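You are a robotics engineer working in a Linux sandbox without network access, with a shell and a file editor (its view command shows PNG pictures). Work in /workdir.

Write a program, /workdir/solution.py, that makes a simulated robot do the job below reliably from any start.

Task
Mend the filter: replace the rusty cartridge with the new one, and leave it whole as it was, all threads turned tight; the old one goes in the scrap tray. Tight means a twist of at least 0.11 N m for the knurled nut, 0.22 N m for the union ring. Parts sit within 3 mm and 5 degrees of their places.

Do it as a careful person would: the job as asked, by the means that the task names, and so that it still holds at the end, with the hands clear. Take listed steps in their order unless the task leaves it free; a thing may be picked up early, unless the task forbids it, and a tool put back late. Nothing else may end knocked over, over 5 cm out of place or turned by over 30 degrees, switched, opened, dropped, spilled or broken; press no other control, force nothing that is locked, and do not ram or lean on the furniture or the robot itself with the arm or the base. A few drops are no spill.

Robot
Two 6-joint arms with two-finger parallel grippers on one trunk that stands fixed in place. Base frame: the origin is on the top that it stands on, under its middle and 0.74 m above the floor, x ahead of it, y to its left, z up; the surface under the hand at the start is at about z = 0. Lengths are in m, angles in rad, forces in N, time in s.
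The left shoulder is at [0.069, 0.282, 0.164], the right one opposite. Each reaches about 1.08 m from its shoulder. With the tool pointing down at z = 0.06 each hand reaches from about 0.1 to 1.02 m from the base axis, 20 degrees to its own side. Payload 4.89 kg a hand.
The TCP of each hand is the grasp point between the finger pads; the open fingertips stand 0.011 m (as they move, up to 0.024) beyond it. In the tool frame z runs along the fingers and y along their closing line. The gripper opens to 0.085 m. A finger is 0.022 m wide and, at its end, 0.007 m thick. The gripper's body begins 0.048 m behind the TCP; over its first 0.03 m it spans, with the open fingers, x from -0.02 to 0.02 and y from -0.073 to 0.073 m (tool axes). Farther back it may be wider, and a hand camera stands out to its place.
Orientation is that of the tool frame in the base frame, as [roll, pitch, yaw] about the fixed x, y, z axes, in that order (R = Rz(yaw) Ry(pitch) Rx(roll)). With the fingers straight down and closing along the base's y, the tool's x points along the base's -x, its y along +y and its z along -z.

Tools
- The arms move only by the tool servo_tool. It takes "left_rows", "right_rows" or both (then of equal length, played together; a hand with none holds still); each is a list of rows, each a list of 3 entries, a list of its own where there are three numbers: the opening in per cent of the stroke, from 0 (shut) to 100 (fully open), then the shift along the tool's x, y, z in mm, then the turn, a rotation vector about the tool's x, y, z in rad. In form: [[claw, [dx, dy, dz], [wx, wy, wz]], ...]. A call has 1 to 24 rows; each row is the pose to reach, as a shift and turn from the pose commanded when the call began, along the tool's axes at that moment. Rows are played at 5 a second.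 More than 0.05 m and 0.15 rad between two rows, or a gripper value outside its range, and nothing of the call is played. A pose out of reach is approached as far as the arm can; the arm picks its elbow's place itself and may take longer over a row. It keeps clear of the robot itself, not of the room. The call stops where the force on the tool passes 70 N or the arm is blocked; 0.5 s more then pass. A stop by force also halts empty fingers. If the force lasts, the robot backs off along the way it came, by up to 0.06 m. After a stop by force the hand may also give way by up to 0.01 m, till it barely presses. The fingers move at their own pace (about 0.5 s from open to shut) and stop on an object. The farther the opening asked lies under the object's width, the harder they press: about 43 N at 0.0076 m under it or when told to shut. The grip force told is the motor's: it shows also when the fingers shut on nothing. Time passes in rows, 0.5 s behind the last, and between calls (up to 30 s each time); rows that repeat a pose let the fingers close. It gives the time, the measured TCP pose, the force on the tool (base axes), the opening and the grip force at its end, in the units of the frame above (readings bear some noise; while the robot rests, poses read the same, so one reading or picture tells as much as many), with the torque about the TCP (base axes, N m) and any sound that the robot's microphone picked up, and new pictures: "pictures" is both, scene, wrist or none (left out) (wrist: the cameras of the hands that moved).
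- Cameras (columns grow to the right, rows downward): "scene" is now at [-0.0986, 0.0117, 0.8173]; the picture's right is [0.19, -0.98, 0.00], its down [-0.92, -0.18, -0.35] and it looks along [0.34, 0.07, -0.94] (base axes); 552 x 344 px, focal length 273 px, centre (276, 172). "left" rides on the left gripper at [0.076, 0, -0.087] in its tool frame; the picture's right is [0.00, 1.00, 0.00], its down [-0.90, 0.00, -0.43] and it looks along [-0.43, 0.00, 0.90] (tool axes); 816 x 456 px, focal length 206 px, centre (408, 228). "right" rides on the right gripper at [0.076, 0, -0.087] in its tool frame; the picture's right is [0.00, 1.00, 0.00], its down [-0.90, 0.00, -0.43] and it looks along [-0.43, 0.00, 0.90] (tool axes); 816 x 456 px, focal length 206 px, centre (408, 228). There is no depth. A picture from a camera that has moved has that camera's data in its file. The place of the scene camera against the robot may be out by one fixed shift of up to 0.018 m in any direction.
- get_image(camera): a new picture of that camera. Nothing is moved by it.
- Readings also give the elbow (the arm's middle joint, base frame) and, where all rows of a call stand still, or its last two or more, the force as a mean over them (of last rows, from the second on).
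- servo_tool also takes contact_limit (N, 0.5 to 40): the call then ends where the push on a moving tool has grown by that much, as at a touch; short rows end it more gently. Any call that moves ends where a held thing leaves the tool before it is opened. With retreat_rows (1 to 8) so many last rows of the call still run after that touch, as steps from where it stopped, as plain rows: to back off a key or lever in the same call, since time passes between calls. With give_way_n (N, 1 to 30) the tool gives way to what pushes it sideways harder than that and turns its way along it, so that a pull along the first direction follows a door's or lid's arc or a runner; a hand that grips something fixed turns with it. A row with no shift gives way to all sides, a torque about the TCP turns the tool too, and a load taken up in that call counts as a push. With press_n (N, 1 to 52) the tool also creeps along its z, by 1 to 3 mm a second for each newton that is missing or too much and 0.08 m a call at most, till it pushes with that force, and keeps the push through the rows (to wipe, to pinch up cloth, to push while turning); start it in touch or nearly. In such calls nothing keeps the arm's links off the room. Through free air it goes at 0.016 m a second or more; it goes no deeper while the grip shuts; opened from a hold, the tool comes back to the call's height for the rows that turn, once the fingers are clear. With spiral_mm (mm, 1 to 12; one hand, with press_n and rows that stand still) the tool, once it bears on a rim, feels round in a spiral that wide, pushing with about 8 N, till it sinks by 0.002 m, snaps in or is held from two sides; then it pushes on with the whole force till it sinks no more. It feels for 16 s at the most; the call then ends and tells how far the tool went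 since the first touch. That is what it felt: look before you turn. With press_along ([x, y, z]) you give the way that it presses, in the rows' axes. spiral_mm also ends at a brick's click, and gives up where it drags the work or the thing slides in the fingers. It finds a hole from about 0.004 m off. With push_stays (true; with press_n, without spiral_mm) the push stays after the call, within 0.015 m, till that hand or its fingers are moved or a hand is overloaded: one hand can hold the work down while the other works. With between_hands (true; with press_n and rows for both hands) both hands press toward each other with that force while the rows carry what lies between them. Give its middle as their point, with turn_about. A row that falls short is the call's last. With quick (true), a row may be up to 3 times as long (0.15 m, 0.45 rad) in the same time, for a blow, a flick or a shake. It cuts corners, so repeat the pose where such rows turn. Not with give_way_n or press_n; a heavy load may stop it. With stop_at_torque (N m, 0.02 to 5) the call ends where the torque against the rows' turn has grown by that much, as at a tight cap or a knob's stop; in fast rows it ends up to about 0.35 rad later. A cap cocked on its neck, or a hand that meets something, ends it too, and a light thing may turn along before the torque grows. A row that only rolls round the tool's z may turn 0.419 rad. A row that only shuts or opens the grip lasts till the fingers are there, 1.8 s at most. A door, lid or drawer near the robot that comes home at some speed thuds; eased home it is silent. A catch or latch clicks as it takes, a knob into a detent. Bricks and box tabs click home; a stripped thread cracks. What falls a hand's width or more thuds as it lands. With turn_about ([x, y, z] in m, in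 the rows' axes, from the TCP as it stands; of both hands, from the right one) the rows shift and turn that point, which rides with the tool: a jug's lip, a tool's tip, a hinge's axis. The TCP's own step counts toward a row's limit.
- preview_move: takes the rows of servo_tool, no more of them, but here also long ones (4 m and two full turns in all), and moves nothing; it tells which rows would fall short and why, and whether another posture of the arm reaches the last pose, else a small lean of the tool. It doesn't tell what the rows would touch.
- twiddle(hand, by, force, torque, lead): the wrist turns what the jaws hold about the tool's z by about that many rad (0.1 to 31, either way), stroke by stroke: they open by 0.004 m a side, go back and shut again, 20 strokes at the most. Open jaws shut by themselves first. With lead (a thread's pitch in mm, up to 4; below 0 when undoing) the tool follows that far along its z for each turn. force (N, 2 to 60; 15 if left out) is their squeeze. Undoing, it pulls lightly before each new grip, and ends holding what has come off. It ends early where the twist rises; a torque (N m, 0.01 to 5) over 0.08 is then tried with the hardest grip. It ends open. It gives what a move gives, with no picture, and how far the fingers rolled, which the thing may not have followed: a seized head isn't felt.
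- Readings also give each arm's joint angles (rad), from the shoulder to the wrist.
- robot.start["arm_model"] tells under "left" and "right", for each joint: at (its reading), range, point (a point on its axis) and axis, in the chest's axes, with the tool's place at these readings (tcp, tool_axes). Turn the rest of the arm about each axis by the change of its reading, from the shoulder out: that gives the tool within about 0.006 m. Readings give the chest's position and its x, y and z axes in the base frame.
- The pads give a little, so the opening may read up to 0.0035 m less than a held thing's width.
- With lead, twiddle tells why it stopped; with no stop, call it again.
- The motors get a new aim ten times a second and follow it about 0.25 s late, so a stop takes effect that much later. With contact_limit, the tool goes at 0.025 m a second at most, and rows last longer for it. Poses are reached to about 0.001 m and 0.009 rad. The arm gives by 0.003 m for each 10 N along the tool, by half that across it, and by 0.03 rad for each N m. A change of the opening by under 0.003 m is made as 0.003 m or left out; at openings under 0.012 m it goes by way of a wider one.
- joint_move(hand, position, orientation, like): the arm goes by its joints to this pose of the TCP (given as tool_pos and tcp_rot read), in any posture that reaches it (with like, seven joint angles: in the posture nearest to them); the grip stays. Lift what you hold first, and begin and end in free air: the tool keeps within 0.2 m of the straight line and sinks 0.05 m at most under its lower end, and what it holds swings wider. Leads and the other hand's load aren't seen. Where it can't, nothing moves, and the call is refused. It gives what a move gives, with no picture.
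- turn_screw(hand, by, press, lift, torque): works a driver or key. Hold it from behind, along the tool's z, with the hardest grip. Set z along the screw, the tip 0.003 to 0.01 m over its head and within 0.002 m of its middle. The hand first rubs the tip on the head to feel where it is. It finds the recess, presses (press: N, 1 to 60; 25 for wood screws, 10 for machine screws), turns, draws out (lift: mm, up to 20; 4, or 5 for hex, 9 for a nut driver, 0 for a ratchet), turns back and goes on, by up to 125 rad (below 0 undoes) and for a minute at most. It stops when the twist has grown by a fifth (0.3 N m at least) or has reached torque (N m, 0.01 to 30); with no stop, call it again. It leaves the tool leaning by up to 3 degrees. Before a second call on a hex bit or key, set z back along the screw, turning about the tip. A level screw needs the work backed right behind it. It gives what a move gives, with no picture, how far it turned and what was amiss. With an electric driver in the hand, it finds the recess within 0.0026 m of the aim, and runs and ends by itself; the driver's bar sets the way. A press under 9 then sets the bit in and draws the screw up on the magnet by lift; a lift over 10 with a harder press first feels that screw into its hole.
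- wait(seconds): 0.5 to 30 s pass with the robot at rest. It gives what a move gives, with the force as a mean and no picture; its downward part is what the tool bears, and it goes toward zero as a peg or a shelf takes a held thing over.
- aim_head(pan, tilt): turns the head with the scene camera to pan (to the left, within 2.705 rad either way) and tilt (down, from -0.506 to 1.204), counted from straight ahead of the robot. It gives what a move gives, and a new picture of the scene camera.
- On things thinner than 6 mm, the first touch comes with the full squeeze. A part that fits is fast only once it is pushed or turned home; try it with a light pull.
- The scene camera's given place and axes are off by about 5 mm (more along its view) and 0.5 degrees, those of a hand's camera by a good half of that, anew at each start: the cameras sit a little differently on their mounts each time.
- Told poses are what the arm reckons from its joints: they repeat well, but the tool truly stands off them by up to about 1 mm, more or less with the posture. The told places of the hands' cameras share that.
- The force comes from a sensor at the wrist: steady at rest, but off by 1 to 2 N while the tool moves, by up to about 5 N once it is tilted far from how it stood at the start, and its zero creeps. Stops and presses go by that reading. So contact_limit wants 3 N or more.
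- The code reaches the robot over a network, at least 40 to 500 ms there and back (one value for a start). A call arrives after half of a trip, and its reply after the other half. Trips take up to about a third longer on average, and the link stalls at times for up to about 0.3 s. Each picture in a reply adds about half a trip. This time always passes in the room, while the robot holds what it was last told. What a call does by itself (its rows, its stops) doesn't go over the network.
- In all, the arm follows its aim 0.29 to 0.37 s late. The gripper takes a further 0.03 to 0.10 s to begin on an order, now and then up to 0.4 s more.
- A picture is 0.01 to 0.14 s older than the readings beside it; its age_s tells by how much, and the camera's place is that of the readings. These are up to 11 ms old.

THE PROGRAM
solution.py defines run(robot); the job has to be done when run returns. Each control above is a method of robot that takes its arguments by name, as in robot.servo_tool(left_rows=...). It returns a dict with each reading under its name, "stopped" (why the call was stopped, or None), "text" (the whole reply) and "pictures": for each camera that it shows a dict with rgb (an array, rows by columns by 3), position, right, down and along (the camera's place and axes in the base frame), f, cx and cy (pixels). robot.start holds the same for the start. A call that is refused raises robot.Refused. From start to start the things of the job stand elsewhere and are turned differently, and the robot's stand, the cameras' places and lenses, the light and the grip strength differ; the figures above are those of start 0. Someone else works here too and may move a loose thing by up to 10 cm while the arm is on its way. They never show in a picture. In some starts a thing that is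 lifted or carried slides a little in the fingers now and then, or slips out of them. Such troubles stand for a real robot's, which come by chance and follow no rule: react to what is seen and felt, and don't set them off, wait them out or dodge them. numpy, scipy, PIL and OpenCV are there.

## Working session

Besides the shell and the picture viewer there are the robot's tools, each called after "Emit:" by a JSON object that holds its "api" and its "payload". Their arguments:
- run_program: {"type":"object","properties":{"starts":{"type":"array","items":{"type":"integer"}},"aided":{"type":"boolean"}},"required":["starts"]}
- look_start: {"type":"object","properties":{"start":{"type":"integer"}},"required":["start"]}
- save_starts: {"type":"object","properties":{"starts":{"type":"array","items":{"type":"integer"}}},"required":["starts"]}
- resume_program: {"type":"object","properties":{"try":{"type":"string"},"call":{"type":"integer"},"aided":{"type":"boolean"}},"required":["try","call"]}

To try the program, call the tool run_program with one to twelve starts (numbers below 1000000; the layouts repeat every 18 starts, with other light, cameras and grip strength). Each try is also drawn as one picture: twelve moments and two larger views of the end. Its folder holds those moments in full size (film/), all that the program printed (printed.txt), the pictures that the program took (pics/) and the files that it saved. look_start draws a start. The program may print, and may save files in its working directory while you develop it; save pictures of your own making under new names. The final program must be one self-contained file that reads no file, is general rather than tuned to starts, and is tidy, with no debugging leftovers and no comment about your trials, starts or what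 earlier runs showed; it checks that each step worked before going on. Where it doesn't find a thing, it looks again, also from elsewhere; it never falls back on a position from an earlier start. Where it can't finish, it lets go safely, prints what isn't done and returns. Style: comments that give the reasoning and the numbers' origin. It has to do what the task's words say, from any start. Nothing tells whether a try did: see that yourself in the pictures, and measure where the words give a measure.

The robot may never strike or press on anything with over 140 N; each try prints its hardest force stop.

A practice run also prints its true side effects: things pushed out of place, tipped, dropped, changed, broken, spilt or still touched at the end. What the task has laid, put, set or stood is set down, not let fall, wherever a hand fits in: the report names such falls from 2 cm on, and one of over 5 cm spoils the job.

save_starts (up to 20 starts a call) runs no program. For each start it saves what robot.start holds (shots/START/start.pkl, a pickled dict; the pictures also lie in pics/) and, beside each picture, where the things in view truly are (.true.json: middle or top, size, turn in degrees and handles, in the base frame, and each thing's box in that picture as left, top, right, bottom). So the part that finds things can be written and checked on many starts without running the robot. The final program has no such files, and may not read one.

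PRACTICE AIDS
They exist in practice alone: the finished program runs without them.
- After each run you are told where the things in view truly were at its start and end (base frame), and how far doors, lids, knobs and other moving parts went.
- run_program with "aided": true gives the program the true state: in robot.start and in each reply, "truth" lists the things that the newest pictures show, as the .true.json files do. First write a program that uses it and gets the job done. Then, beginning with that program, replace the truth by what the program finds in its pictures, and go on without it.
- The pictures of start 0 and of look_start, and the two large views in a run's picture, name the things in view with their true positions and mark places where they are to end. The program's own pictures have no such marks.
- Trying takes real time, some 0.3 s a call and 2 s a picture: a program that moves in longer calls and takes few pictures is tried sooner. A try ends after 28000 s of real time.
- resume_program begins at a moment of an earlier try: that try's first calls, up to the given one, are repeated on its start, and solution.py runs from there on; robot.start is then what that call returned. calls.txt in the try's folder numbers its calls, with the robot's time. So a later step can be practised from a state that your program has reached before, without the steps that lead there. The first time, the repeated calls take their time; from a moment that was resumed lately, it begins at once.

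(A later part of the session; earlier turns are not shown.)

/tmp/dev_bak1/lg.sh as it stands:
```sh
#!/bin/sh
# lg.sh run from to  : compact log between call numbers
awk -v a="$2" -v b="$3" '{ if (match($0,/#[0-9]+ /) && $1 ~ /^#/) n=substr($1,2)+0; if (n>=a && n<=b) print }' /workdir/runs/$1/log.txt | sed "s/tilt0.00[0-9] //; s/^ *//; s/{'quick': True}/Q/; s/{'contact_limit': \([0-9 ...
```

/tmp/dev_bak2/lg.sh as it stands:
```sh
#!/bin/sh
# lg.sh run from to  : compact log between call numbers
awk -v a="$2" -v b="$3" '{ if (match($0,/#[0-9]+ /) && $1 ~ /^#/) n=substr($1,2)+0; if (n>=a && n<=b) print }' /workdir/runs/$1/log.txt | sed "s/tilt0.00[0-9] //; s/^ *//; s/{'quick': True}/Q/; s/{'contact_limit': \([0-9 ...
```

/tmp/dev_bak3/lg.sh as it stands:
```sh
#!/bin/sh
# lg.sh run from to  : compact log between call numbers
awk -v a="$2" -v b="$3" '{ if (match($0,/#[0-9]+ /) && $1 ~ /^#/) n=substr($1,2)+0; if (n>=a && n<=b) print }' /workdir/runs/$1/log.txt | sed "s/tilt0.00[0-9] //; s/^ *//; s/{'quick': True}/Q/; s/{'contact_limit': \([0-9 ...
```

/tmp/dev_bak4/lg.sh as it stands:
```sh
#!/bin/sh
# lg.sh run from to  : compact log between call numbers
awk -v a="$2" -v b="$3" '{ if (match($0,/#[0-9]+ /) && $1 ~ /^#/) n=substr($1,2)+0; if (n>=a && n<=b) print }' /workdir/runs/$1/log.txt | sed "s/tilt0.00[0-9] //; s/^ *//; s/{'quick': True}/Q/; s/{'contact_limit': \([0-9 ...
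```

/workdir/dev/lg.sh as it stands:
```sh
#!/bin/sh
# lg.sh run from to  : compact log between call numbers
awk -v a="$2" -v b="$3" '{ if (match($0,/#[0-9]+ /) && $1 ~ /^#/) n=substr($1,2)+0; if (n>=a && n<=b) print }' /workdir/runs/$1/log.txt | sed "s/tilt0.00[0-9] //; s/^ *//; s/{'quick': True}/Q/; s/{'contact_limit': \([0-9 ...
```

```bash
cd /workdir; f(){ echo "--- $1"; dev/lg.sh $1 $2 $3 150 | grep 'glass err\|^= bowl.*truth\|leaning_grip\|free_spot\|thud\|>>\|w4[0-9.]*/[23]\|shift' | grep -v ' r[0-9][0-9]* Q.*w4.*Tz[-0-9.]* $' | sed 's/leaning_grip(bowl, (f)) -> /GRIP/; s/F\[.*Tz[-0-9.]*//' | uniq | head -$4; }; f 026_start3 208 262 26; f 026_start6 325 375 22;  f 026_start15 95 250 50
```

```text
--- 026_start3
= bowl [254.8 66.9 9.0] 0.77  err [8.8 -4.1 -29.0] (truth#211 tilt 120)
= bowl [250.3 69.1 28.3] 0.84 LYING [-0.66 0.38 0.64] err [4.3 -1.9 -9.7] (truth#213 tilt 120)
= bowl [247.9 69.2 35.7] 1.00 LYING [-0.81 0.47 0.34] err [1.9 -1.8 -2.3] (truth#222 tilt 120)
= glass err [-1.8 0.2 1.6]
GRIP(([219.2 99.0 65.9],2.3380,0.0000,0.0660),0.0440,-0.3491) 
>> Setback: the hand met something on its way to the bowl.
= bowl [249.9 69.2 9.0] 0.98  err [3.9 -1.8 -29.0] (truth#228 tilt 120)
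= bowl [254.9 67.0 9.0] 0.76  err [8.9 -4.0 -29.0] (truth#232 tilt 120)
= bowl [250.4 69.0 28.3] 0.84 LYING [-0.66 0.38 0.64] err [4.4 -2.0 -9.7] (truth#234 tilt 120)
= bowl [247.9 69.0 36.0] 0.99 LYING [-0.81 0.47 0.34] err [1.9 -2.0 -2.0] (truth#243 tilt 120)
= glass err [-2.3 0.5 1.1]
GRIP(([221.9 96.0 64.5],2.3380,0.3927,0.0660),0.0440,0.0436) 
#247 t464.5 r2  p[221.9 95.1 64.8] yaw2.335 tilt0.395 w45.0/28  
#248 t465.6 r2  p[221.4 95.2 104.3] yaw2.337 tilt0.393 w45.0/28  
free_spot(bowl, enough=0.1400) -> [450.0 -140.0 0.0] 
#250 t474.9 r24 CL4 p[450.0 -139.4 43.9] yaw2.503 tilt0.046 w44.3/28  
#251 t476.6 r7 CL4 p[450.4 -139.2 32.6] yaw2.503 tilt0.044 w44.3/27  STOP5 changed by as much as was asked; the commanded pose
= glass err [1.6 2.4 5.4]
GRIP(([442.3 -139.0 37.7],2.5713,-0.7854,0.0660),0.0440,0.7854) 
--- 026_start6
= bowl [454.3 -232.4 9.0] 1.20  err [17.3 -18.4 -20.0] (truth#325 tilt 90)
= bowl [436.7 -212.5 29.4] 1.02 LYING [-0.97 0.26 0.00] err [-0.3 1.5 0.4] (truth#327 tilt 90)
= bowl [437.1 -212.9 29.4] 1.24 LYING [-0.97 0.26 0.00] err [0.1 1.1 0.4] (truth#335 tilt 90)
= glass err [-6.3 3.1 0.8]
GRIP(([495.9 -233.2 37.6],-0.3318,0.0000,0.0660),0.0440,0.0000) 
#339 t611.4 r2  p[495.7 -233.2 38.2] yaw-0.339 w43.6/39  
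#340 t612.6 r2  p[495.5 -233.6 77.1] yaw-0.339 w43.6/39  
free_spot(bowl, enough=0.1400) -> [430.0 -260.0 0.0] 
#342 t619.8 r24 CL4 p[430.0 -260.0 44.1] yaw-0.649 w43.6/38  
#343 t621.4 r7 CL4 p[430.7 -260.0 38.1] yaw-0.649 w43.6/38  STOP4 changed by as much as was asked; the commanded pose now lies o
= bowl [376.7 -218.5 29.4] 0.93 LYING [-0.71 0.71 0.00] err [-0.3 0.5 0.4] (truth#348 tilt 90)
= bowl [376.8 -218.6 29.4] 1.01 LYING [-0.87 0.50 0.00] err [-0.2 0.4 0.4] (truth#354 tilt 90)
= glass err [-7.7 4.4 0.4]
GRIP(([428.9 -259.4 37.2],-0.6636,0.0000,0.0660),0.0440,0.0000) 
#358 t648.3 r2  p[428.9 -259.9 37.5] yaw-0.666 w43.2/32  
#359 t649.5 r2  p[428.3 -259.8 77.5] yaw-0.665 w43.2/32  
free_spot(bowl, enough=0.1400) -> [430.0 -260.0 0.0] 
#361 t656.5 r24 CL4 p[430.6 -259.8 44.2] yaw-0.650 w43.2/32  
#362 t658.0 r7 CL4 p[430.7 -260.3 37.0] yaw-0.651 w43.2/32  STOP4 changed by as much as was asked; the commanded pose now lies 
= bowl [374.7 -218.8 29.4] 0.92 LYING [-0.71 0.71 0.00] err [-0.3 0.2 0.4] (truth#367 tilt 91)
= bowl [374.6 -218.7 29.4] 1.00 LYING [-0.87 0.50 0.00] err [-0.4 0.3 0.4] (truth#373 tilt 91)
= glass err [-1.0 -0.6 -5.6]
--- 026_start15
= bowl [137.6 54.2 29.4] 1.21 LYING [-0.50 0.87 0.00] err [0.6 0.2 0.4] (truth#98 tilt 90)
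= bowl [137.7 54.9 29.4] 1.15 LYING [-0.50 0.87 0.00] err [0.7 0.9 0.4] (truth#106 tilt 90)
= glass err [2.0 1.9 -6.2]
GRIP(([133.9 66.6 31.6],1.8844,0.0000,0.0660),0.0440,0.0000) 
>> Setback: the fingers did not close on the bowl.
= bowl [139.3 54.5 29.4] 1.18 LYING [-0.50 0.87 0.00] err [1.3 0.5 0.4] (truth#115 tilt 90)
= bowl [139.2 55.2 29.4] 1.13 LYING [-0.50 0.87 0.00] err [1.2 1.2 0.4] (truth#123 tilt 90)
= glass err [2.3 1.9 -3.0]
GRIP(([135.2 67.6 34.7],-1.2572,0.0000,0.0660),0.0440,0.0000) 
>> Setback: the fingers did not close on the bowl.
= bowl [140.5 56.2 29.4] 1.18 LYING [-0.26 0.97 0.00] err [0.5 1.2 0.4] (truth#132 tilt 90)
= bowl [141.0 55.5 29.4] 1.12 LYING [-0.26 0.97 0.00] err [1.0 0.5 0.4] (truth#140 tilt 90)
= glass err [2.4 2.0 -3.0]
GRIP(([119.9 116.5 33.8],1.9026,0.3927,0.0660),0.0440,0.3927) 
#144 t294.0 r2  p[119.7 116.1 39.9] yaw1.900 tilt0.394 w43.2/30  
#145 t295.1 r2  p[119.4 115.9 79.6] yaw1.900 tilt0.394 w43.2/31  
free_spot(bowl, enough=0.1400) -> [450.0 -340.0 0.0] 
#147 t306.1 r24 CL4 p[450.2 -339.4 45.5] yaw2.023 tilt0.389 w43.2/30  STOP24 changed by as much as was asked; the commanded po
= bowl [457.6 -355.5 29.4] 1.37 LYING [-0.50 0.87 0.00] err [-0.4 0.5 0.4] (truth#152 tilt 90)
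= bowl [458.3 -355.1 29.4] 1.20 LYING [-0.50 0.87 0.00] err [0.3 0.9 0.4] (truth#158 tilt 90)
= glass err [1.3 -1.5 2.4]
GRIP(([475.1 -389.6 41.2],2.0244,0.0000,0.0660),0.0440,0.0000) 
#162 t332.6 r2  p[475.1 -389.7 41.8] yaw2.027 w44.3/28  
#163 t333.8 r2  p[474.8 -389.6 81.2] yaw2.025 w44.3/28  
free_spot(bowl, enough=0.1400) -> [450.0 -340.0 0.0] 
#165 t340.7 r24 CL4 p[449.7 -339.8 43.7] yaw2.016 w44.3/28  
#166 t341.9 r7 CL4 p[450.1 -339.8 41.6] yaw2.016 w44.3/28  STOP3 changed by as much as was asked; the commanded pose now lies on
= bowl [429.3 -295.9 29.4] 0.98 LYING [-0.50 0.87 0.00] err [0.3 0.1 0.4] (truth#171 tilt 90)
= bowl [429.7 -295.2 29.4] 1.15 LYING [-0.50 0.87 0.00] err [0.7 0.8 0.4] (truth#177 tilt 90)
= glass err [3.7 -5.9 -0.5]
GRIP(([453.5 -344.0 38.3],2.0244,0.0000,0.0660),0.0440,0.0000) 
#181 t368.1 r2  p[453.9 -344.1 38.3] yaw2.027 w44.3/28  
#182 t369.2 r2  p[452.8 -344.1 78.6] yaw2.027 w44.3/28  
free_spot(bowl, enough=0.1400) -> [450.0 -340.0 0.0] 
#184 t376.0 r24 CL4 p[450.9 -340.3 44.0] yaw2.016 w44.3/27  
#185 t377.4 r7 CL4 p[450.4 -340.2 38.4] yaw2.016 w44.3/28  STOP4 changed by as much as was asked; the commanded pose now lies o
= bowl [422.1 -281.6 29.4] 0.98 LYING [-0.50 0.87 0.00] err [0.1 -0.6 0.4] (truth#190 tilt 90)
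= bowl [422.7 -280.9 29.4] 1.11 LYING [-0.50 0.87 0.00] err [0.7 0.1 0.4] (truth#196 tilt 90)
= glass err [1.5 -0.2 3.4]
GRIP(([448.3 -333.4 41.2],2.0244,0.0000,0.0660),0.0440,0.0000) 
#200 t403.7 r2  p[448.5 -333.2 41.5] yaw2.025 w44.3/28  
#201 t404.8 r2  p[447.7 -333.2 81.8] yaw2.025 w44.3/27  
free_spot(bowl, enough=0.1400) -> [450.0 -340.0 0.0] 
#203 t411.6 r24 CL4 p[450.5 -340.2 43.8] yaw2.016 w44.3/28  
#204 t412.8 r7 CL4 p[450.9 -340.3 41.5] yaw2.018 w44.3/28  STOP3 changed by as much as was asked; the commanded pose now lies on
= bowl [420.0 -278.2 29.4] 0.99 LYING [-0.50 0.87 0.00] err [0.0 -0.2 0.4] (truth#209 tilt 90)
= bowl [420.7 -277.8 29.4] 1.12 LYING [-0.50 0.87 0.00] err [0.7 0.2 0.4] (truth#215 tilt 90)
= glass err [-1.1 1.8 -0.6]
GRIP(([449.7 -337.3 37.2],2.0244,0.0000,0.0660),0.0440,0.0000) 
#219 t438.8 r2  p[449.9 -337.2 36.7] yaw2.025 w44.0/26  
```

```bash
cd /workdir && wc -l dev/p_*.py && cat dev/build.sh && cat dev/p_head.py && cat dev/p_motion.py
```

```text
   90 dev/p_head.py
  810 dev/p_job.py
   98 dev/p_motion.py
  121 dev/p_room.py
  255 dev/p_see.py
 1374 total
#!/bin/sh
cd /workdir; cat dev/p_head.py > solution.py; echo >> solution.py; cat dev/p_motion.py dev/p_room.py dev/p_see.py dev/p_job.py >> solution.py
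for x in "$@"; do cat dev/$x.py >> solution.py; done
python -c "import ast;ast.parse(open('/workdir/solution.py').read())"; wc -l solution.py
"""Replace the cartridge of the shower filter.

The filter is screwed to the table, so the right hand does all the work and the left arm is only
folded away. The parts come off as the leaflet shows them: union ring, bowl, knurled nut, end disc,
cartridge. They go back in reverse. Everything is located with the right hand's camera, by fitting
the known shapes of the parts to the pictures. Lengths are in m, angles in rad, forces in N.
"""
from collections import namedtuple
from contextlib import suppress
from itertools import product

import cv2
import numpy as np
from scipy.optimize import least_squares
from scipy.spatial.transform import Rotation

UP = np.array([0.0, 0.0, 1.0])
TURN = 2 * np.pi

# The robot, from its arm model. The last joint turns 3.05 rad either way; a little is kept spare.
STROKE = 0.085
RIGHT_BASE, LEFT_BASE = np.array([0.06, -0.42]), np.array([0.06, 0.42])
PARKED = -2.4    # the bearing of the left forearm at which its shoulder points away from the table
SHOULDER_Z, WRIST_BACK, WRIST_ASIDE, ROLL_RANGE = 0.164, 0.242, 0.1333, 2.85

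# The part of the table that is searched, and the sizes of the things on it.
TABLE_MIDDLE, TABLE_REACH = (0.29, 0.02), (0.33, 0.46)
LEAFLET_WIDTH, LEAFLET_DEPTH, LEAFLET_HEIGHT, LEAFLET_LEAN = 0.42, 0.195, 0.265, np.radians(24)
TRAY_HALF, TRAY_RIM, TRAY_FLOOR = (0.065, 0.055), 0.025, 0.004
ROD_TOP = 0.165
WALL_BEHIND = 0.5    # from the filter to the wall at the table's far edge

# A cylinder as the camera sees it.
Shape = namedtuple('Shape', 'colour radius height')
RING_SHAPE = Shape('blue', 0.0294, 0.018)
GLASS = Shape(None, 0.022, 0.112)
# On the filter the nut's side mirrors the blue disc, so there only its top face is used.
NUT_FACE = Shape('warm', 0.0113, 0.0)

# shape: what is looked for, level with the part's foot; width: between the shut fingers;
# seat: height of the foot on the filter; grip: height of the TCP over the foot. The fingertips
# reach 0.024 beyond the TCP, so the nut and the disc are held with the tips 0.002 over their foot.
# The clear bowl is found by the union ring, which rides on its flange and comes off with it.
Part = namedtuple('Part', 'name shape width height seat grip')
BOWL = Part('bowl', RING_SHAPE, 0.044, 0.112, 0.066, 0.094)
NUT = Part('knurled nut', Shape('warm', 0.0113, 0.012), 0.0225, 0.012, 0.155, 0.026)
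DISC = Part('end disc', Shape('blue', 0.017, 0.009), 0.033, 0.009, 0.146, 0.0255)
OLD = Part('rusty cartridge', Shape('warm', 0.015, 0.075), 0.0297, 0.075, 0.071, 0.074)
NEW = OLD._replace(name='new cartridge', shape=OLD.shape._replace(colour='white'))
PARTS = (BOWL, OLD, NEW, DISC, NUT)
RING_Z, RING_HANGS = 0.065, 0.010

# Both threads are right-handed and come free after the same travel.
# point: the point in the tool frame that is kept on the filter's axis, at height z when tight;
# yaws: the range for the hand, counted from the arm's first joint; sweep: the longest stroke;
# pace, slow, nudge: the turn per row when running, near the seat and when tightening;
# twist: what the task asks; firm: what is aimed at, well over that and well under what makes
# the fingers slip (0.3 on the nut, 1 on the ring). The bowl is in the way of a hand from above,
# so the ring is taken from the side, steeply enough for camera and fingers to pass over the ports.
Thread = namedtuple('Thread', 'name width pitch z tilt point yaws sweep pace slow nudge twist firm')
NUT_THREAD = Thread('knurled nut', 0.0225, 0.001, 0.161, 0.0, (0, 0, 0.020), (-ROLL_RANGE, ROLL_RANGE),
                    2 * ROLL_RANGE, 0.41, 0.15, 0.06, 0.11, 0.18)
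RING_THREAD = Thread('union ring', 0.0587, 0.002, 0.067, np.radians(50), (-0.003, 0, 0.010), (-0.5, 1.6),
                     1.25, 0.13, 0.05, 0.04, 0.22, 0.45)
THREADS = {NUT: NUT_THREAD, BOWL: RING_THREAD}
TRAVEL = 0.006

# Openings, counted from a part's width. The fingers press hardest from 0.0076 under it.
WIDE, AJAR, SHUT = 0.022, 0.014, -0.010
# From this far above its grip the hand clears any of the parts.
HOVER = 0.06
# Leaning any farther, the hand's camera would touch the table before the fingers do.
LEAN = np.pi / 4
# Where the hand looks at the table from, as (x, y, yaw), with the fingers above the leaflet's top.
LOOKOUTS = [(0.24, -0.08, 0.0), (0.24, 0.14, 0.0), (0.16, 0.1, np.pi), (0.16, -0.15, np.pi),
            (0.4, -0.2, 0.0), (0.36, 0.0, np.pi / 2), (0.24, 0.22, np.pi / 2), (0.4, 0.2, np.pi)]
LOOKOUT_Z = 0.34


class Setback(Exception):
    """A step went wrong in a way that a fresh look and another attempt may put right."""


class OutOfReach(Setback):
    """The arm came to the end of its reach, or too near the robot's body."""


class Stuck(Exception):
    """The job can't be finished."""

# ---------------------------------------------------------------- moving a hand

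def heading(angle):
    return np.array([np.cos(angle), np.sin(angle), 0.0])


def attitude(yaw, tilt=0.0):
    """Tool axes, fingers down. At yaw 0 the camera is on the -x side and looks toward +x;
    a tilt leans the fingertips the way the camera looks."""
    turn = Rotation.from_euler('z', yaw).as_matrix()
    return turn @ np.diag([-1.0, 1.0, -1.0]) @ Rotation.from_euler('y', -tilt).as_matrix()


def wrap(angle):
    return (angle + np.pi) % TURN - np.pi


Pose = namedtuple('Pose', 'place yaw tilt gap')
SHORT = 'out of reach'


def between(start, end, step=0.04, turn=0.14):
    """Poses on the straight line from start to end, all with the end's opening."""
    angle = np.hypot(end.yaw - start.yaw, end.tilt - start.tilt)
    count = int(np.ceil(max(np.linalg.norm(end.place - start.place) / step, angle / turn, 1) - 1e-9))
    return [Pose(*(a + s * (b - a) for a, b in zip(start[:3], end[:3])), end.gap)
            for s in np.arange(1, count + 1) / count]


class Hand:
    """One arm. Rows count from the commanded pose, which is never told, so it is reckoned here:
    pose is what was asked for, aim and axes are where the command is believed to lie."""

    def __init__(self, robot, name):
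        self.robot, self.name = robot, name
        self.read(robot.start)
        self.pose = Pose(self.pos, 0.0, 0.0, min(self.width, STROKE))
        self.take_bearings(0.0, 0.0)

    def read(self, reply):
        def get(key):
            return reply.get(f'{self.name}_{key}')
        self.pos = np.array(get('tool_pos'))
        self.rot = Rotation.from_euler('xyz', get('tcp_rot')).as_matrix()
        self.force = np.array(get('mean force') or get('contact_force'))
        self.torque = np.array(get('ft_torque'))
        self.width, self.joints = get('grip_width'), get('joint angles')

    def take_bearings(self, yaw, tilt):
        """Start afresh from the readings, given the yaw and the tilt that the hand roughly has."""
        felt = np.arctan2(-self.rot[2, 0], -self.rot[2, 2])
        tilt = tilt if abs(felt - tilt) < 0.06 else felt
        if tilt == 0:
            # With the fingers down, the first and last joints tell the yaw's whole turns.
            yaw = (self.joints[0] - self.joints[6]) * (1 if self.name == 'right' else -1)
        yaw += wrap(np.arctan2(-self.rot[0, 1], self.rot[1, 1]) - yaw)
        self.pose, self.aim, self.axes = Pose(self.pos, yaw, tilt, self.pose.gap), self.pos, self.rot

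    def play(self, poses, loaded=False, **options):
        """Go through the poses; returns why the robot stopped early, or None.
        loaded: the hand is bound to something fixed, so its readings are off the command."""
        for first in range(0, len(poses), 24):
            part = poses[first:first + 24]
            # Pure rolls may be longer than other turns, and may add up to more than half a turn.
            rolls = all(p.tilt == 0 for p in [self.pose] + part) and abs(part[-1].yaw - self.pose.yaw) > 0.1
            turns = [np.array([0, 0, self.pose.yaw - p.yaw]) if rolls
                     else Rotation.from_matrix(self.axes.T @ attitude(p.yaw, p.tilt)).as_rotvec() for p in part]
            rows = [[float(np.clip(100 * p.gap / STROKE, 0, 100)), (1000 * (p.place - self.aim) @ self.axes).tolist(),
                     turn.tolist()] for p, turn in zip(part, turns)]
            try:
                reply = self.robot.servo_tool(**{f'{self.name}_rows': rows}, **options)
            except self.robot.Refused as refusal:
                self.take_bearings(self.pose.yaw, self.pose.tilt)
                raise Setback(f'a move was refused ({refusal})')
            self.read(reply)
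            self.pose, self.aim = part[-1], part[-1].place
            self.axes = self.axes @ Rotation.from_rotvec(turns[-1]).as_matrix()
            shift, turn = self.pos - self.aim, Rotation.from_matrix(self.axes.T @ self.rot).as_rotvec()
            # In free air the readings scatter round the command by up to 1 mm and 0.009 rad.
            shifted, turned = np.linalg.norm(shift) > 0.002, np.linalg.norm(turn) > 0.012
            short = not loaded and (np.linalg.norm(shift) > 0.008 or np.linalg.norm(turn) > 0.06)
            if reply['stopped'] or short or 'press_n' in options:
                # The command now lies about where the tool has got to.
                self.pose, self.aim = self.pose._replace(place=self.pos), self.pos
                if turned:
                    self.take_bearings(part[len(part) // 2].yaw, part[-1].tilt)
                return reply['stopped'] or (SHORT if short else None)
            if not loaded:
                # Part of a small difference is believed, and all of one that is more than scatter.
                self.aim = self.aim + shift * (1.0 if shifted else 0.5)
                self.axes = self.axes @ Rotation.from_rotvec(turn * (1.0 if turned else 0.3)).as_matrix()
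        return None

    def twist(self, axis):
        """The torque on the hand about a vertical axis, against a clockwise turn."""
        return self.torque[2] + np.cross(self.pos - axis, self.force)[2]
```

```bash
cd /workdir && cat dev/p_room.py && cat dev/p_see.py
```

```text
# ---------------------------------------------------------------- room for the arm
# A solid is a function that gives the distance of points from it, negative inside.

def outside(*gaps):
    """Distance from a convex solid, given how far a point lies beyond each of its faces."""
    gaps = np.array(gaps)
    return np.linalg.norm(np.maximum(gaps, 0), axis=0) + np.minimum(gaps.max(axis=0), 0)


def post(xy, radius, top):
    return lambda p: outside(np.hypot(p[:, 0] - xy[0], p[:, 1] - xy[1]) - radius, p[:, 2] - top)


def block(xy, yaw, half, top, hollow=False):
    def distance(p):
        d = p - [xy[0], xy[1], 0]
        sides = np.abs(d @ heading(yaw)) - half[0], np.abs(d @ heading(yaw + np.pi / 2)) - half[1]
        if hollow:
            sides = (np.abs(np.maximum(*sides) + 0.002) - 0.002,)
        return outside(*sides, p[:, 2] - top)
    return distance


def bar(a, b, radius):
    """A cylinder with flat ends from a to b."""
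    length = np.linalg.norm(b - a)
    way = (b - a) / length

    def distance(p):
        along = (p - a) @ way
        return outside(np.linalg.norm(p - a - along[:, None] * way, axis=1) - radius, -along, along - length)
    return distance


def from_line(point, a, b):
    """The distance of a point from the line between a and b."""
    return np.linalg.norm(point - a - np.clip((point - a) @ (b - a) / ((b - a) @ (b - a)), 0, 1) * (b - a))


def easel(x, y, facing):
    """The leaflet: a board that leans back from its foot edge, and its prop."""
    def distance(p):
        d = p - [x, y, 0]
        behind = -d @ heading(facing)
        return outside(np.abs(d @ heading(facing + np.pi / 2)) - LEAFLET_WIDTH / 2,
                       p[:, 2] * np.sin(LEAFLET_LEAN) - behind * np.cos(LEAFLET_LEAN),
                       behind - LEAFLET_DEPTH, p[:, 2] - LEAFLET_HEIGHT)
    return distance


def shoulder(base, inward):
    """Pedestal, shoulder housing and upper arm of an arm whose shoulder points along inward."""
    hub = np.array([*base, SHOULDER_Z])
    arm = hub + 0.138 * heading(inward)
    return [post(base, 0.078, 0.23), bar(hub, hub + 0.205 * heading(inward), 0.062), bar(arm, arm + 0.45 * UP, 0.056)]


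# The trunk, triangulated from the hand camera: foot, bracket and camera mast.
TRUNK = [post((0, 0), 0.062, 0.04), block((-0.04, 0), 0, (0.12, 0.028), 0.107),
         bar(np.array([0.0, 0, 0.1]), np.array([-0.135, 0, 0.8]), 0.022)]
# The robot keeps its hand 0.035 off the other arm's pedestal.
LEFT_ARM = shoulder(LEFT_BASE, PARKED - np.pi / 2) + [post(LEFT_BASE, 0.113, 0.265)]


def tip_length(gap):
    """How far the fingertips reach beyond the TCP (felt on the table at five openings)."""
    return float(np.interp(gap, [0.0, 0.023, 0.038, 0.06, 0.085], [0.0243, 0.0241, 0.0228, 0.0191, 0.011]))


def overlap(part):
    """How far down a held part the fingers reach, which is how far it can slide and stay held."""
    return part.height - part.grip + tip_length(part.width)


def gripper_balls(gap):
    """The gripper as balls (x, y, z, radius) in the tool frame."""
    tip = tip_length(gap)
    balls = [(0, 0, -0.068, 0.022)] + [(0, 0, z, 0.04) for z in (-0.105, -0.135, -0.17, -0.205)]
    for s in (-1, 1):
        balls += [(x, s * (gap / 2 + 0.004), tip - 0.005, 0.006) for x in (-0.006, 0.006)]
        balls += [(0, s * (gap / 2 + 0.007), tip - 0.022, 0.013), (0, s * (gap / 2 + 0.012), tip - 0.045, 0.018),
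                  (0, s * (0.04 + 0.15 * gap), -0.062, 0.022), (0, s * 0.04, -0.09, 0.022)]
    return balls


def swivel(place, axes=attitude(0.0)):
    """The right arm's first joint for a tool pose, and the middle of its wrist."""
    wrist = place - WRIST_BACK * axes[:, 2]
    d = wrist[:2] - RIGHT_BASE
    return np.arctan2(d[1], d[0]) - np.arcsin(min(1.0, WRIST_ASIDE / np.hypot(*d))), wrist


def clearance(solids, poses, load=()):
    """For each pose, the least distance of the right hand, its wrist and the balls of its load
    from the solids, from the arm's own shoulder and from the ends of its joints' ranges."""
    points, radii, own = [], [], []
    hub = np.array([*RIGHT_BASE, SHOULDER_Z])
    for place, yaw, tilt, gap in poses:
        axes = attitude(yaw, tilt)
        balls = np.array([(0.076, 0, -0.087, 0.02), (0.05, 0, -0.10, 0.02), *gripper_balls(gap), *load])
        hand = place + balls[:, :3] @ axes.T
        first, wrist = swivel(place, axes)
        inward = heading(first + np.pi / 2)
        back = np.cross(inward, axes[:, 2])
        back /= np.linalg.norm(back)
        links = [wrist + s * back for s in (-0.02, 0.04, 0.1)]
        links += [wrist + 0.1 * back - s * inward for s in (-0.02, 0.05, 0.1, 0.14)]
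        # As preview_move tells: the arm stretches to 0.81, and it keeps its wrist 0.205 from its
        # pedestal's axis, its gripper 0.156 and its camera 0.108 from its shoulder's.
        shoulder_end = hub + WRIST_ASIDE * inward
        own.append(min(0.81 - np.linalg.norm(links[2] - shoulder_end), from_line(links[2], hub * [1, 1, 0], hub) - 0.205,
                       from_line(place - 0.05 * axes[:, 2], hub, shoulder_end) - 0.156,
                       from_line(hand[0], hub, shoulder_end) - 0.108,
                       np.hypot(*(wrist[:2] - RIGHT_BASE)) - WRIST_ASIDE - 0.04,
                       1.0 if abs(first - yaw) < ROLL_RANGE + 0.1 else -1.0))
        points.append(np.vstack([hand, links]))
        radii.append(np.r_[balls[:, 3], [0.045] * len(links)])
    points, radii = np.vstack(points), np.array(radii)
    return np.min([own] + [(solid(points).reshape(radii.shape) - radii).min(axis=1) for solid in solids], axis=0)


# ---------------------------------------------------------------- seeing

# The ways that a fallen part may point.
LYING = [heading(angle) for angle in np.arange(12) * np.pi / 12]
LEANING = [np.cos(slope) * heading(angle) + np.sin(slope) * UP
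           for slope in np.radians([20, 40, 60]) for angle in np.arange(24) * np.pi / 12]


def ramp(value, low, high):
    return np.clip((value - low) / (high - low), 0, 1).astype(np.float32)


def shades(rgb):
    """Per pixel, the logs of red/green, of blue/green and of green: shadows change only the last."""
    logs = np.log(cv2.GaussianBlur(rgb.astype(np.float32), (0, 0), 0.8) + 8)
    return np.dstack([logs[..., 0] - logs[..., 1], logs[..., 2] - logs[..., 1], logs[..., 1]])


class Camera:
    """What is learnt about the hand camera: its colour cast and the error of its mount."""

    def __init__(self):
        self.table = None
        self.mount = np.zeros(6)


class View:
    """One picture, with a map from 0 to 1 for each colour that matters.
    blinds: the solids of the right arm, as it stood."""

    def __init__(self, picture, camera, blinds=()):
        self.camera, self.blinds = camera, list(blinds)
        self.rgb = np.asarray(picture['rgb'])[..., :3].astype(np.float32)
        self.told_eye = np.array(picture['position'], float)
        self.told_axes = np.array([picture[key] for key in ('right', 'down', 'along')], float).T
        self.focal, self.middle = picture['f'], np.array([picture['cx'], picture['cy']]) - 0.5
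        shade = shades(self.rgb)
        if camera.table is None:
            # The first view is of the table top, which is mostly bare.
            top = np.mgrid[0.08:0.34:0.004, -0.3:0.25:0.004, 0:1].reshape(3, -1).T
            camera.table = np.median(self.sample(shade, self.project(top)), axis=0)
        red, blue, self.light = np.moveaxis(shade - camera.table, 2, 0).copy()
        # Against the green table, white has red + blue = 0.13, the blue parts blue - red > 0.4,
        # brass and rust red - blue > 0.6 with little blue, and the tray red = 0.6 with blue = 0.
        plain = ramp(np.abs(red - blue), 0.25, 0.15) * ramp(self.light, -1.0, -0.7)
        self.maps = {'white': plain * ramp(red + blue, 0.04, 0.1),
                     'table': plain * ramp(red + blue, 0.1, 0.04),
                     'blue': ramp(blue - red, 0.15, 0.4),
                     'warm': ramp(red - blue, 0.2, 0.45) * ramp(blue + 0.2 * red, 0.0, -0.1),
                     'red': ramp(red, 0.25, 0.45) * ramp(blue + 0.2 * red, -0.1, 0.0)}

    @property
    def eye(self):
        return self.told_eye + self.told_axes @ self.camera.mount[:3]

    def project(self, points):
        axes = self.told_axes @ Rotation.from_rotvec(self.camera.mount[3:]).as_matrix()
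        seen = (points - self.eye) @ axes
        return self.middle + self.focal * seen[..., :2] / np.maximum(seen[..., 2:], 1e-3)

    @staticmethod
    def sample(image, pixels):
        """Interpolated values; zero outside the picture."""
        flat = np.clip(pixels, -9, 9999).reshape(-1, 2).astype(np.float32)
        grid = np.resize(flat, (len(flat) // 1000 + 1, 1000, 2))
        values = cv2.remap(image, grid, None, cv2.INTER_LINEAR)
        return values.reshape(-1, *image.shape[2:])[:len(flat)].reshape(pixels.shape[:-1] + image.shape[2:])

    def colour(self, name, pixels):
        return self.sample(self.maps[name], pixels)

    def outline(self, shape, centres, axis):
        """Silhouettes of a cylinder at several centres: points, outward normals, lengths."""
        eye = self.eye - centres
        along = eye @ axis
        front = eye - along[:, None] * axis + 1e-9
        away = np.linalg.norm(front, axis=1)
        front /= away[:, None]
        # The mantle is seen up to this angle either side. An end that faces the camera shows
        # the rest of its rim, one that doesn't shows that same arc.
        edge = np.arccos(np.minimum(1, shape.radius / away))[:, None]
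        arc, side = np.linspace(0, 1, 17), np.linspace(-1, 1, 8)[1:-1]
        angles, levels = [], []
        for end in (1, -1):
            sweep = np.where(end * along[:, None] > shape.height / 2, 2 * np.pi - 2 * edge, -2 * edge)
            angles += [end * edge * np.ones(len(side)), end * (edge + sweep * arc)]
            levels += [end * side, np.full(len(arc), end)]
        angles, levels = np.hstack(angles)[..., None], np.hstack(levels)[:, None]
        rim = np.cos(angles) * front[:, None] + np.sin(angles) * np.cross(axis, front)[:, None]
        points = self.project(centres[:, None] + shape.radius * rim + levels * axis * shape.height / 2)
        tangents = np.roll(points, -1, axis=1) - np.roll(points, 1, axis=1)
        lengths = np.linalg.norm(tangents, axis=2) + 1e-9
        normals = tangents[..., ::-1] * [1, -1] / lengths[..., None]
        outward = np.sum(normals * (points - points.mean(axis=1, keepdims=True)), axis=2)
        return points, normals * np.sign(outward)[..., None], lengths

    def match(self, shape, centres, axis):
        """The share of each silhouette that has the part's colour inside and another outside."""
        points, normals, lengths = self.outline(shape, centres, axis)
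        step = self.colour(shape.colour, points - 2 * normals) - self.colour(shape.colour, points + 3 * normals)
        return np.sum(step * lengths, axis=1) / lengths.sum(axis=1)

    def contrast(self, shape, centres, axis):
        """The share of each silhouette that runs along faint edges of any colour, and not across them."""
        points, normals, lengths = self.outline(shape, centres, axis)
        across, along = (ramp(np.ptp([self.sample(self.light, points + k * way) for k in (-1.5, 0, 1.5)], axis=0),
                              0.015, 0.04) for way in (normals, normals[..., ::-1] * [1, -1]))
        return np.sum((across - 0.5 * along) * lengths, axis=1) / lengths.sum(axis=1)

    def edges(self, shape, centre, axis):
        """Where the picture has the silhouette, to a fraction of a pixel, and a weight for each point."""
        points, normals, lengths = (a[0] for a in self.outline(shape, centre[None], axis))
        steps = np.arange(-3, 3.01, 0.25)
        across = points[:, None] + steps[:, None] * normals[:, None]
        slope = 0
        for slide in (-1, 0, 1):
            line = across + slide * normals[:, None, ::-1] * [1, -1]
            slope = slope + (self.sample(self.rgb, line + 0.8 * normals[:, None])
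                             - self.sample(self.rgb, line - 0.8 * normals[:, None])) / 3
        grey = slope.mean(axis=2)
        strength = np.hypot(grey, 1.5 * np.linalg.norm(slope - grey[..., None], axis=2))
        strength *= np.exp(-steps ** 2 / 32)
        peak = np.maximum(strength - 0.75 * strength.max(axis=1, keepdims=True), 0) + 1e-9
        peak *= np.abs(steps - steps[strength.argmax(axis=1), None]) < 1.3
        found = points + normals * (peak @ steps / peak.sum(axis=1))[:, None]
        fits = self.colour(shape.colour, found - 2 * normals) - self.colour(shape.colour, found + 3 * normals)
        weights = ramp(fits, 0.3, 0.7) * ramp(strength.max(axis=1), 3, 20) * np.minimum(lengths / 6, 1)
        return found, normals, weights

    def sees(self, point, solids):
        """Whether the point is in the picture with none of the solids in front of it."""
        pixel, line = self.project(point), np.linspace(point, self.eye, 80)
        return bool(np.all((pixel > 8) & (pixel < 2 * self.middle - 8))
                    and all(solid(line).min() > 0 for solid in solids + self.blinds))


def sharpen(views, stack, centre, axis, free=np.eye(3)[:2], calibrate=False):
    """Fit coaxial cylinders, (shape, offset along the axis), to the edges in the views by moving
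    them along the free directions. Views from several sides also tell the camera's mount."""
    camera, count = views[0].camera, len(free)
    # The mount is held toward the told one by its stated error: 3 mm, more along the view, and 0.3 degrees.
    unit = np.r_[[0.001] * count, 0.003, 0.003, 0.006, [0.005] * 3]
    for _ in range(3):
        marks = [(view, shape, offset * axis, *view.edges(shape, centre + offset * axis, axis))
                 for view in views for shape, offset in stack]

        def misses(x):
            x = x * unit[:len(x)]
            if calibrate:
                camera.mount = x[count:]
            at = centre + x[:count] @ free
            off = [np.sqrt(weights) * np.sum(normals * (view.outline(shape, at[None] + up, axis)[0][0] - found), axis=1)
                   for view, shape, up, found, normals, weights in marks]
            # Edges are good to half a pixel; arcsinh keeps the stray ones from pulling hard.
            return np.r_[0.5 * np.arcsinh(np.concatenate(off) / 0.5), 50 * x[:count], x[count:] / unit[count:len(x)]]

        first = np.r_[np.zeros(count), camera.mount / unit[count:]] if calibrate else np.zeros(count)
        best = least_squares(misses, first).x
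        misses(best)
        centre = centre + 0.001 * best[:count] @ free
    return centre


def grid(middle, reach, step):
    """Rows of all combinations of values within reach of the middle."""
    ranges = [m + s * np.arange(-int(r / s + 1e-6), int(r / s + 1e-6) + 1) for m, r, s in zip(middle, reach, step)]
    return np.array(np.meshgrid(*ranges, indexing='ij')).reshape(len(ranges), -1).T


def seek(views, stack, z, axis, solids, near=TABLE_MIDDLE, reach=TABLE_REACH):
    """The best match for coaxial cylinders with their centre at height z: (score, centre).
    The leaflet shows pictures of all the parts, so a match counts only in plain sight."""
    def scores(centres):
        return np.mean([view.match(shape, centres + offset * axis, axis)
                        for view in views for shape, offset in stack], axis=0)

    lead = stack[0][0]
    step = min(0.003, 0.015 * (views[0].eye[2] - z))
    centres = grid([*near, z], [*reach, 0], [step, step, 1])
    around = np.array([0.7 * lead.radius * heading(a) for a in np.arange(6) * np.pi / 3])
    tinted = np.max([view.colour(lead.colour, view.project(centres[:, None] + around)).mean(axis=1)
                     for view in views], axis=0)
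    centres = centres[tinted > 0.15]
    for solid in solids:
        centres = centres[solid(centres + [0, 0, 0.005]) > 0]
    rough = scores(centres) if len(centres) else np.zeros(0)
    while len(rough) and rough.max() > 0.15:
        centre = centres[rough.argmax()]
        if any(view.sees(centre + [0, 0, lead.height / 2 * axis[2]], solids) for view in views):
            close = grid(centre, [step, step, 0], [step / 3, step / 3, 1])
            fine = scores(close)
            return fine.max(), close[fine.argmax()]
        rough[np.linalg.norm(centres - centre, axis=1) < 0.012] = 0
    return 0.0, None


def seek_glass(views, ring, way):
    """The middle and the way of the clear bowl, given its fallen ring, which may have slid along it."""
    found = []
    for bearing, slope in grid([np.arctan2(way[1], way[0]), np.arcsin(way[2])], [0.28, 0.27], [0.07, 0.09]):
        axis = np.cos(slope) * heading(bearing) + np.sin(slope) * UP
        centres = ring + grid([0], [GLASS.height / 2], [0.004]) * axis
        scores = sum(view.contrast(GLASS, centres, axis) for view in views)
        found.append((scores.max(), centres[scores.argmax()], bearing))
    _, centre, bearing = max(found, key=lambda match: match[0])
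    return centre, np.hypot(*way[:2]) * heading(bearing) + way[2] * UP


def seek_border(views, points, normals, inner, outer, middle, reach):
    """The (x, y, yaw) of a thing that has the inner colour just inside its border points and the
    outer one just outside, searched from coarse to fine: (score, pose)."""
    size = np.linalg.norm(points[:, :2], axis=1).max()
    for margin in (0.016, 0.008, 0.004):
        step = 0.7 * margin * np.array([1, 1, 1 / size])
        poses = grid(middle, reach, step)
        total = np.zeros(len(poses))
        for yaw in np.unique(poses[:, 2]):
            rows = poses[:, 2] == yaw
            turn = Rotation.from_euler('z', yaw).as_matrix()
            at = (poses[rows] * [1, 1, 0])[:, None] + points @ turn.T
            for view in views:
                step_in = (inner(view, view.project(at - margin * normals @ turn.T))
                           * outer(view, view.project(at + margin * normals @ turn.T)))
                total[rows] += step_in.mean(axis=1) / len(views)
        middle, reach = poses[total > 0.97 * total.max() - 1e-9], 2 * step
        middle = middle[np.all(np.abs(middle - poses[total.argmax()]) <= reach, axis=1)].mean(axis=0)
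    return total.max(), middle


def seek_leaflet(views):
    """The middle of the leaflet's foot edge and the way that it faces, which is toward the robot."""
    up = np.array([-np.sin(LEAFLET_LEAN), 0, np.cos(LEAFLET_LEAN)])
    across = np.array([0.0, 1.0, 0.0])
    points = [s * across for s in np.linspace(-0.19, 0.19, 12)]
    normals = [(up - [0, 0, up[2]]) / up[0]] * 12
    for side in (-1, 1):
        points += [side * LEAFLET_WIDTH / 2 * across + s * up for s in np.linspace(0.01, 0.1, 5)]
        normals += [side * across] * 5
    return seek_border(views, np.array(points), np.array(normals), lambda view, at: view.colour('white', at),
                       lambda view, at: view.colour('table', at), [0.35, 0.05, np.pi], [0.2, 0.4, 0.8])


def seek_tray(views, near=TABLE_MIDDLE, reach=TABLE_REACH):
    points, normals = [], []
    for k in range(4):
        out, along = heading(k * np.pi / 2), heading((k + 1) * np.pi / 2)
        half_out, half_along = TRAY_HALF[k % 2], TRAY_HALF[1 - k % 2]
        points += [half_out * out + s * half_along * along + [0, 0, TRAY_RIM] for s in np.linspace(-0.7, 0.7, 5)]
        normals += [out] * 5
    # The tray is so nearly square that a coarse search can't tell its two ways round apart.
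    return max((seek_border(views, np.array(points), np.array(normals), lambda view, at: view.colour('red', at),
                            lambda view, at: 1 - view.colour('red', at), [*near, yaw], [*reach, np.pi / 4])
                for yaw in (0, np.pi / 2)), key=lambda found: found[0])
```

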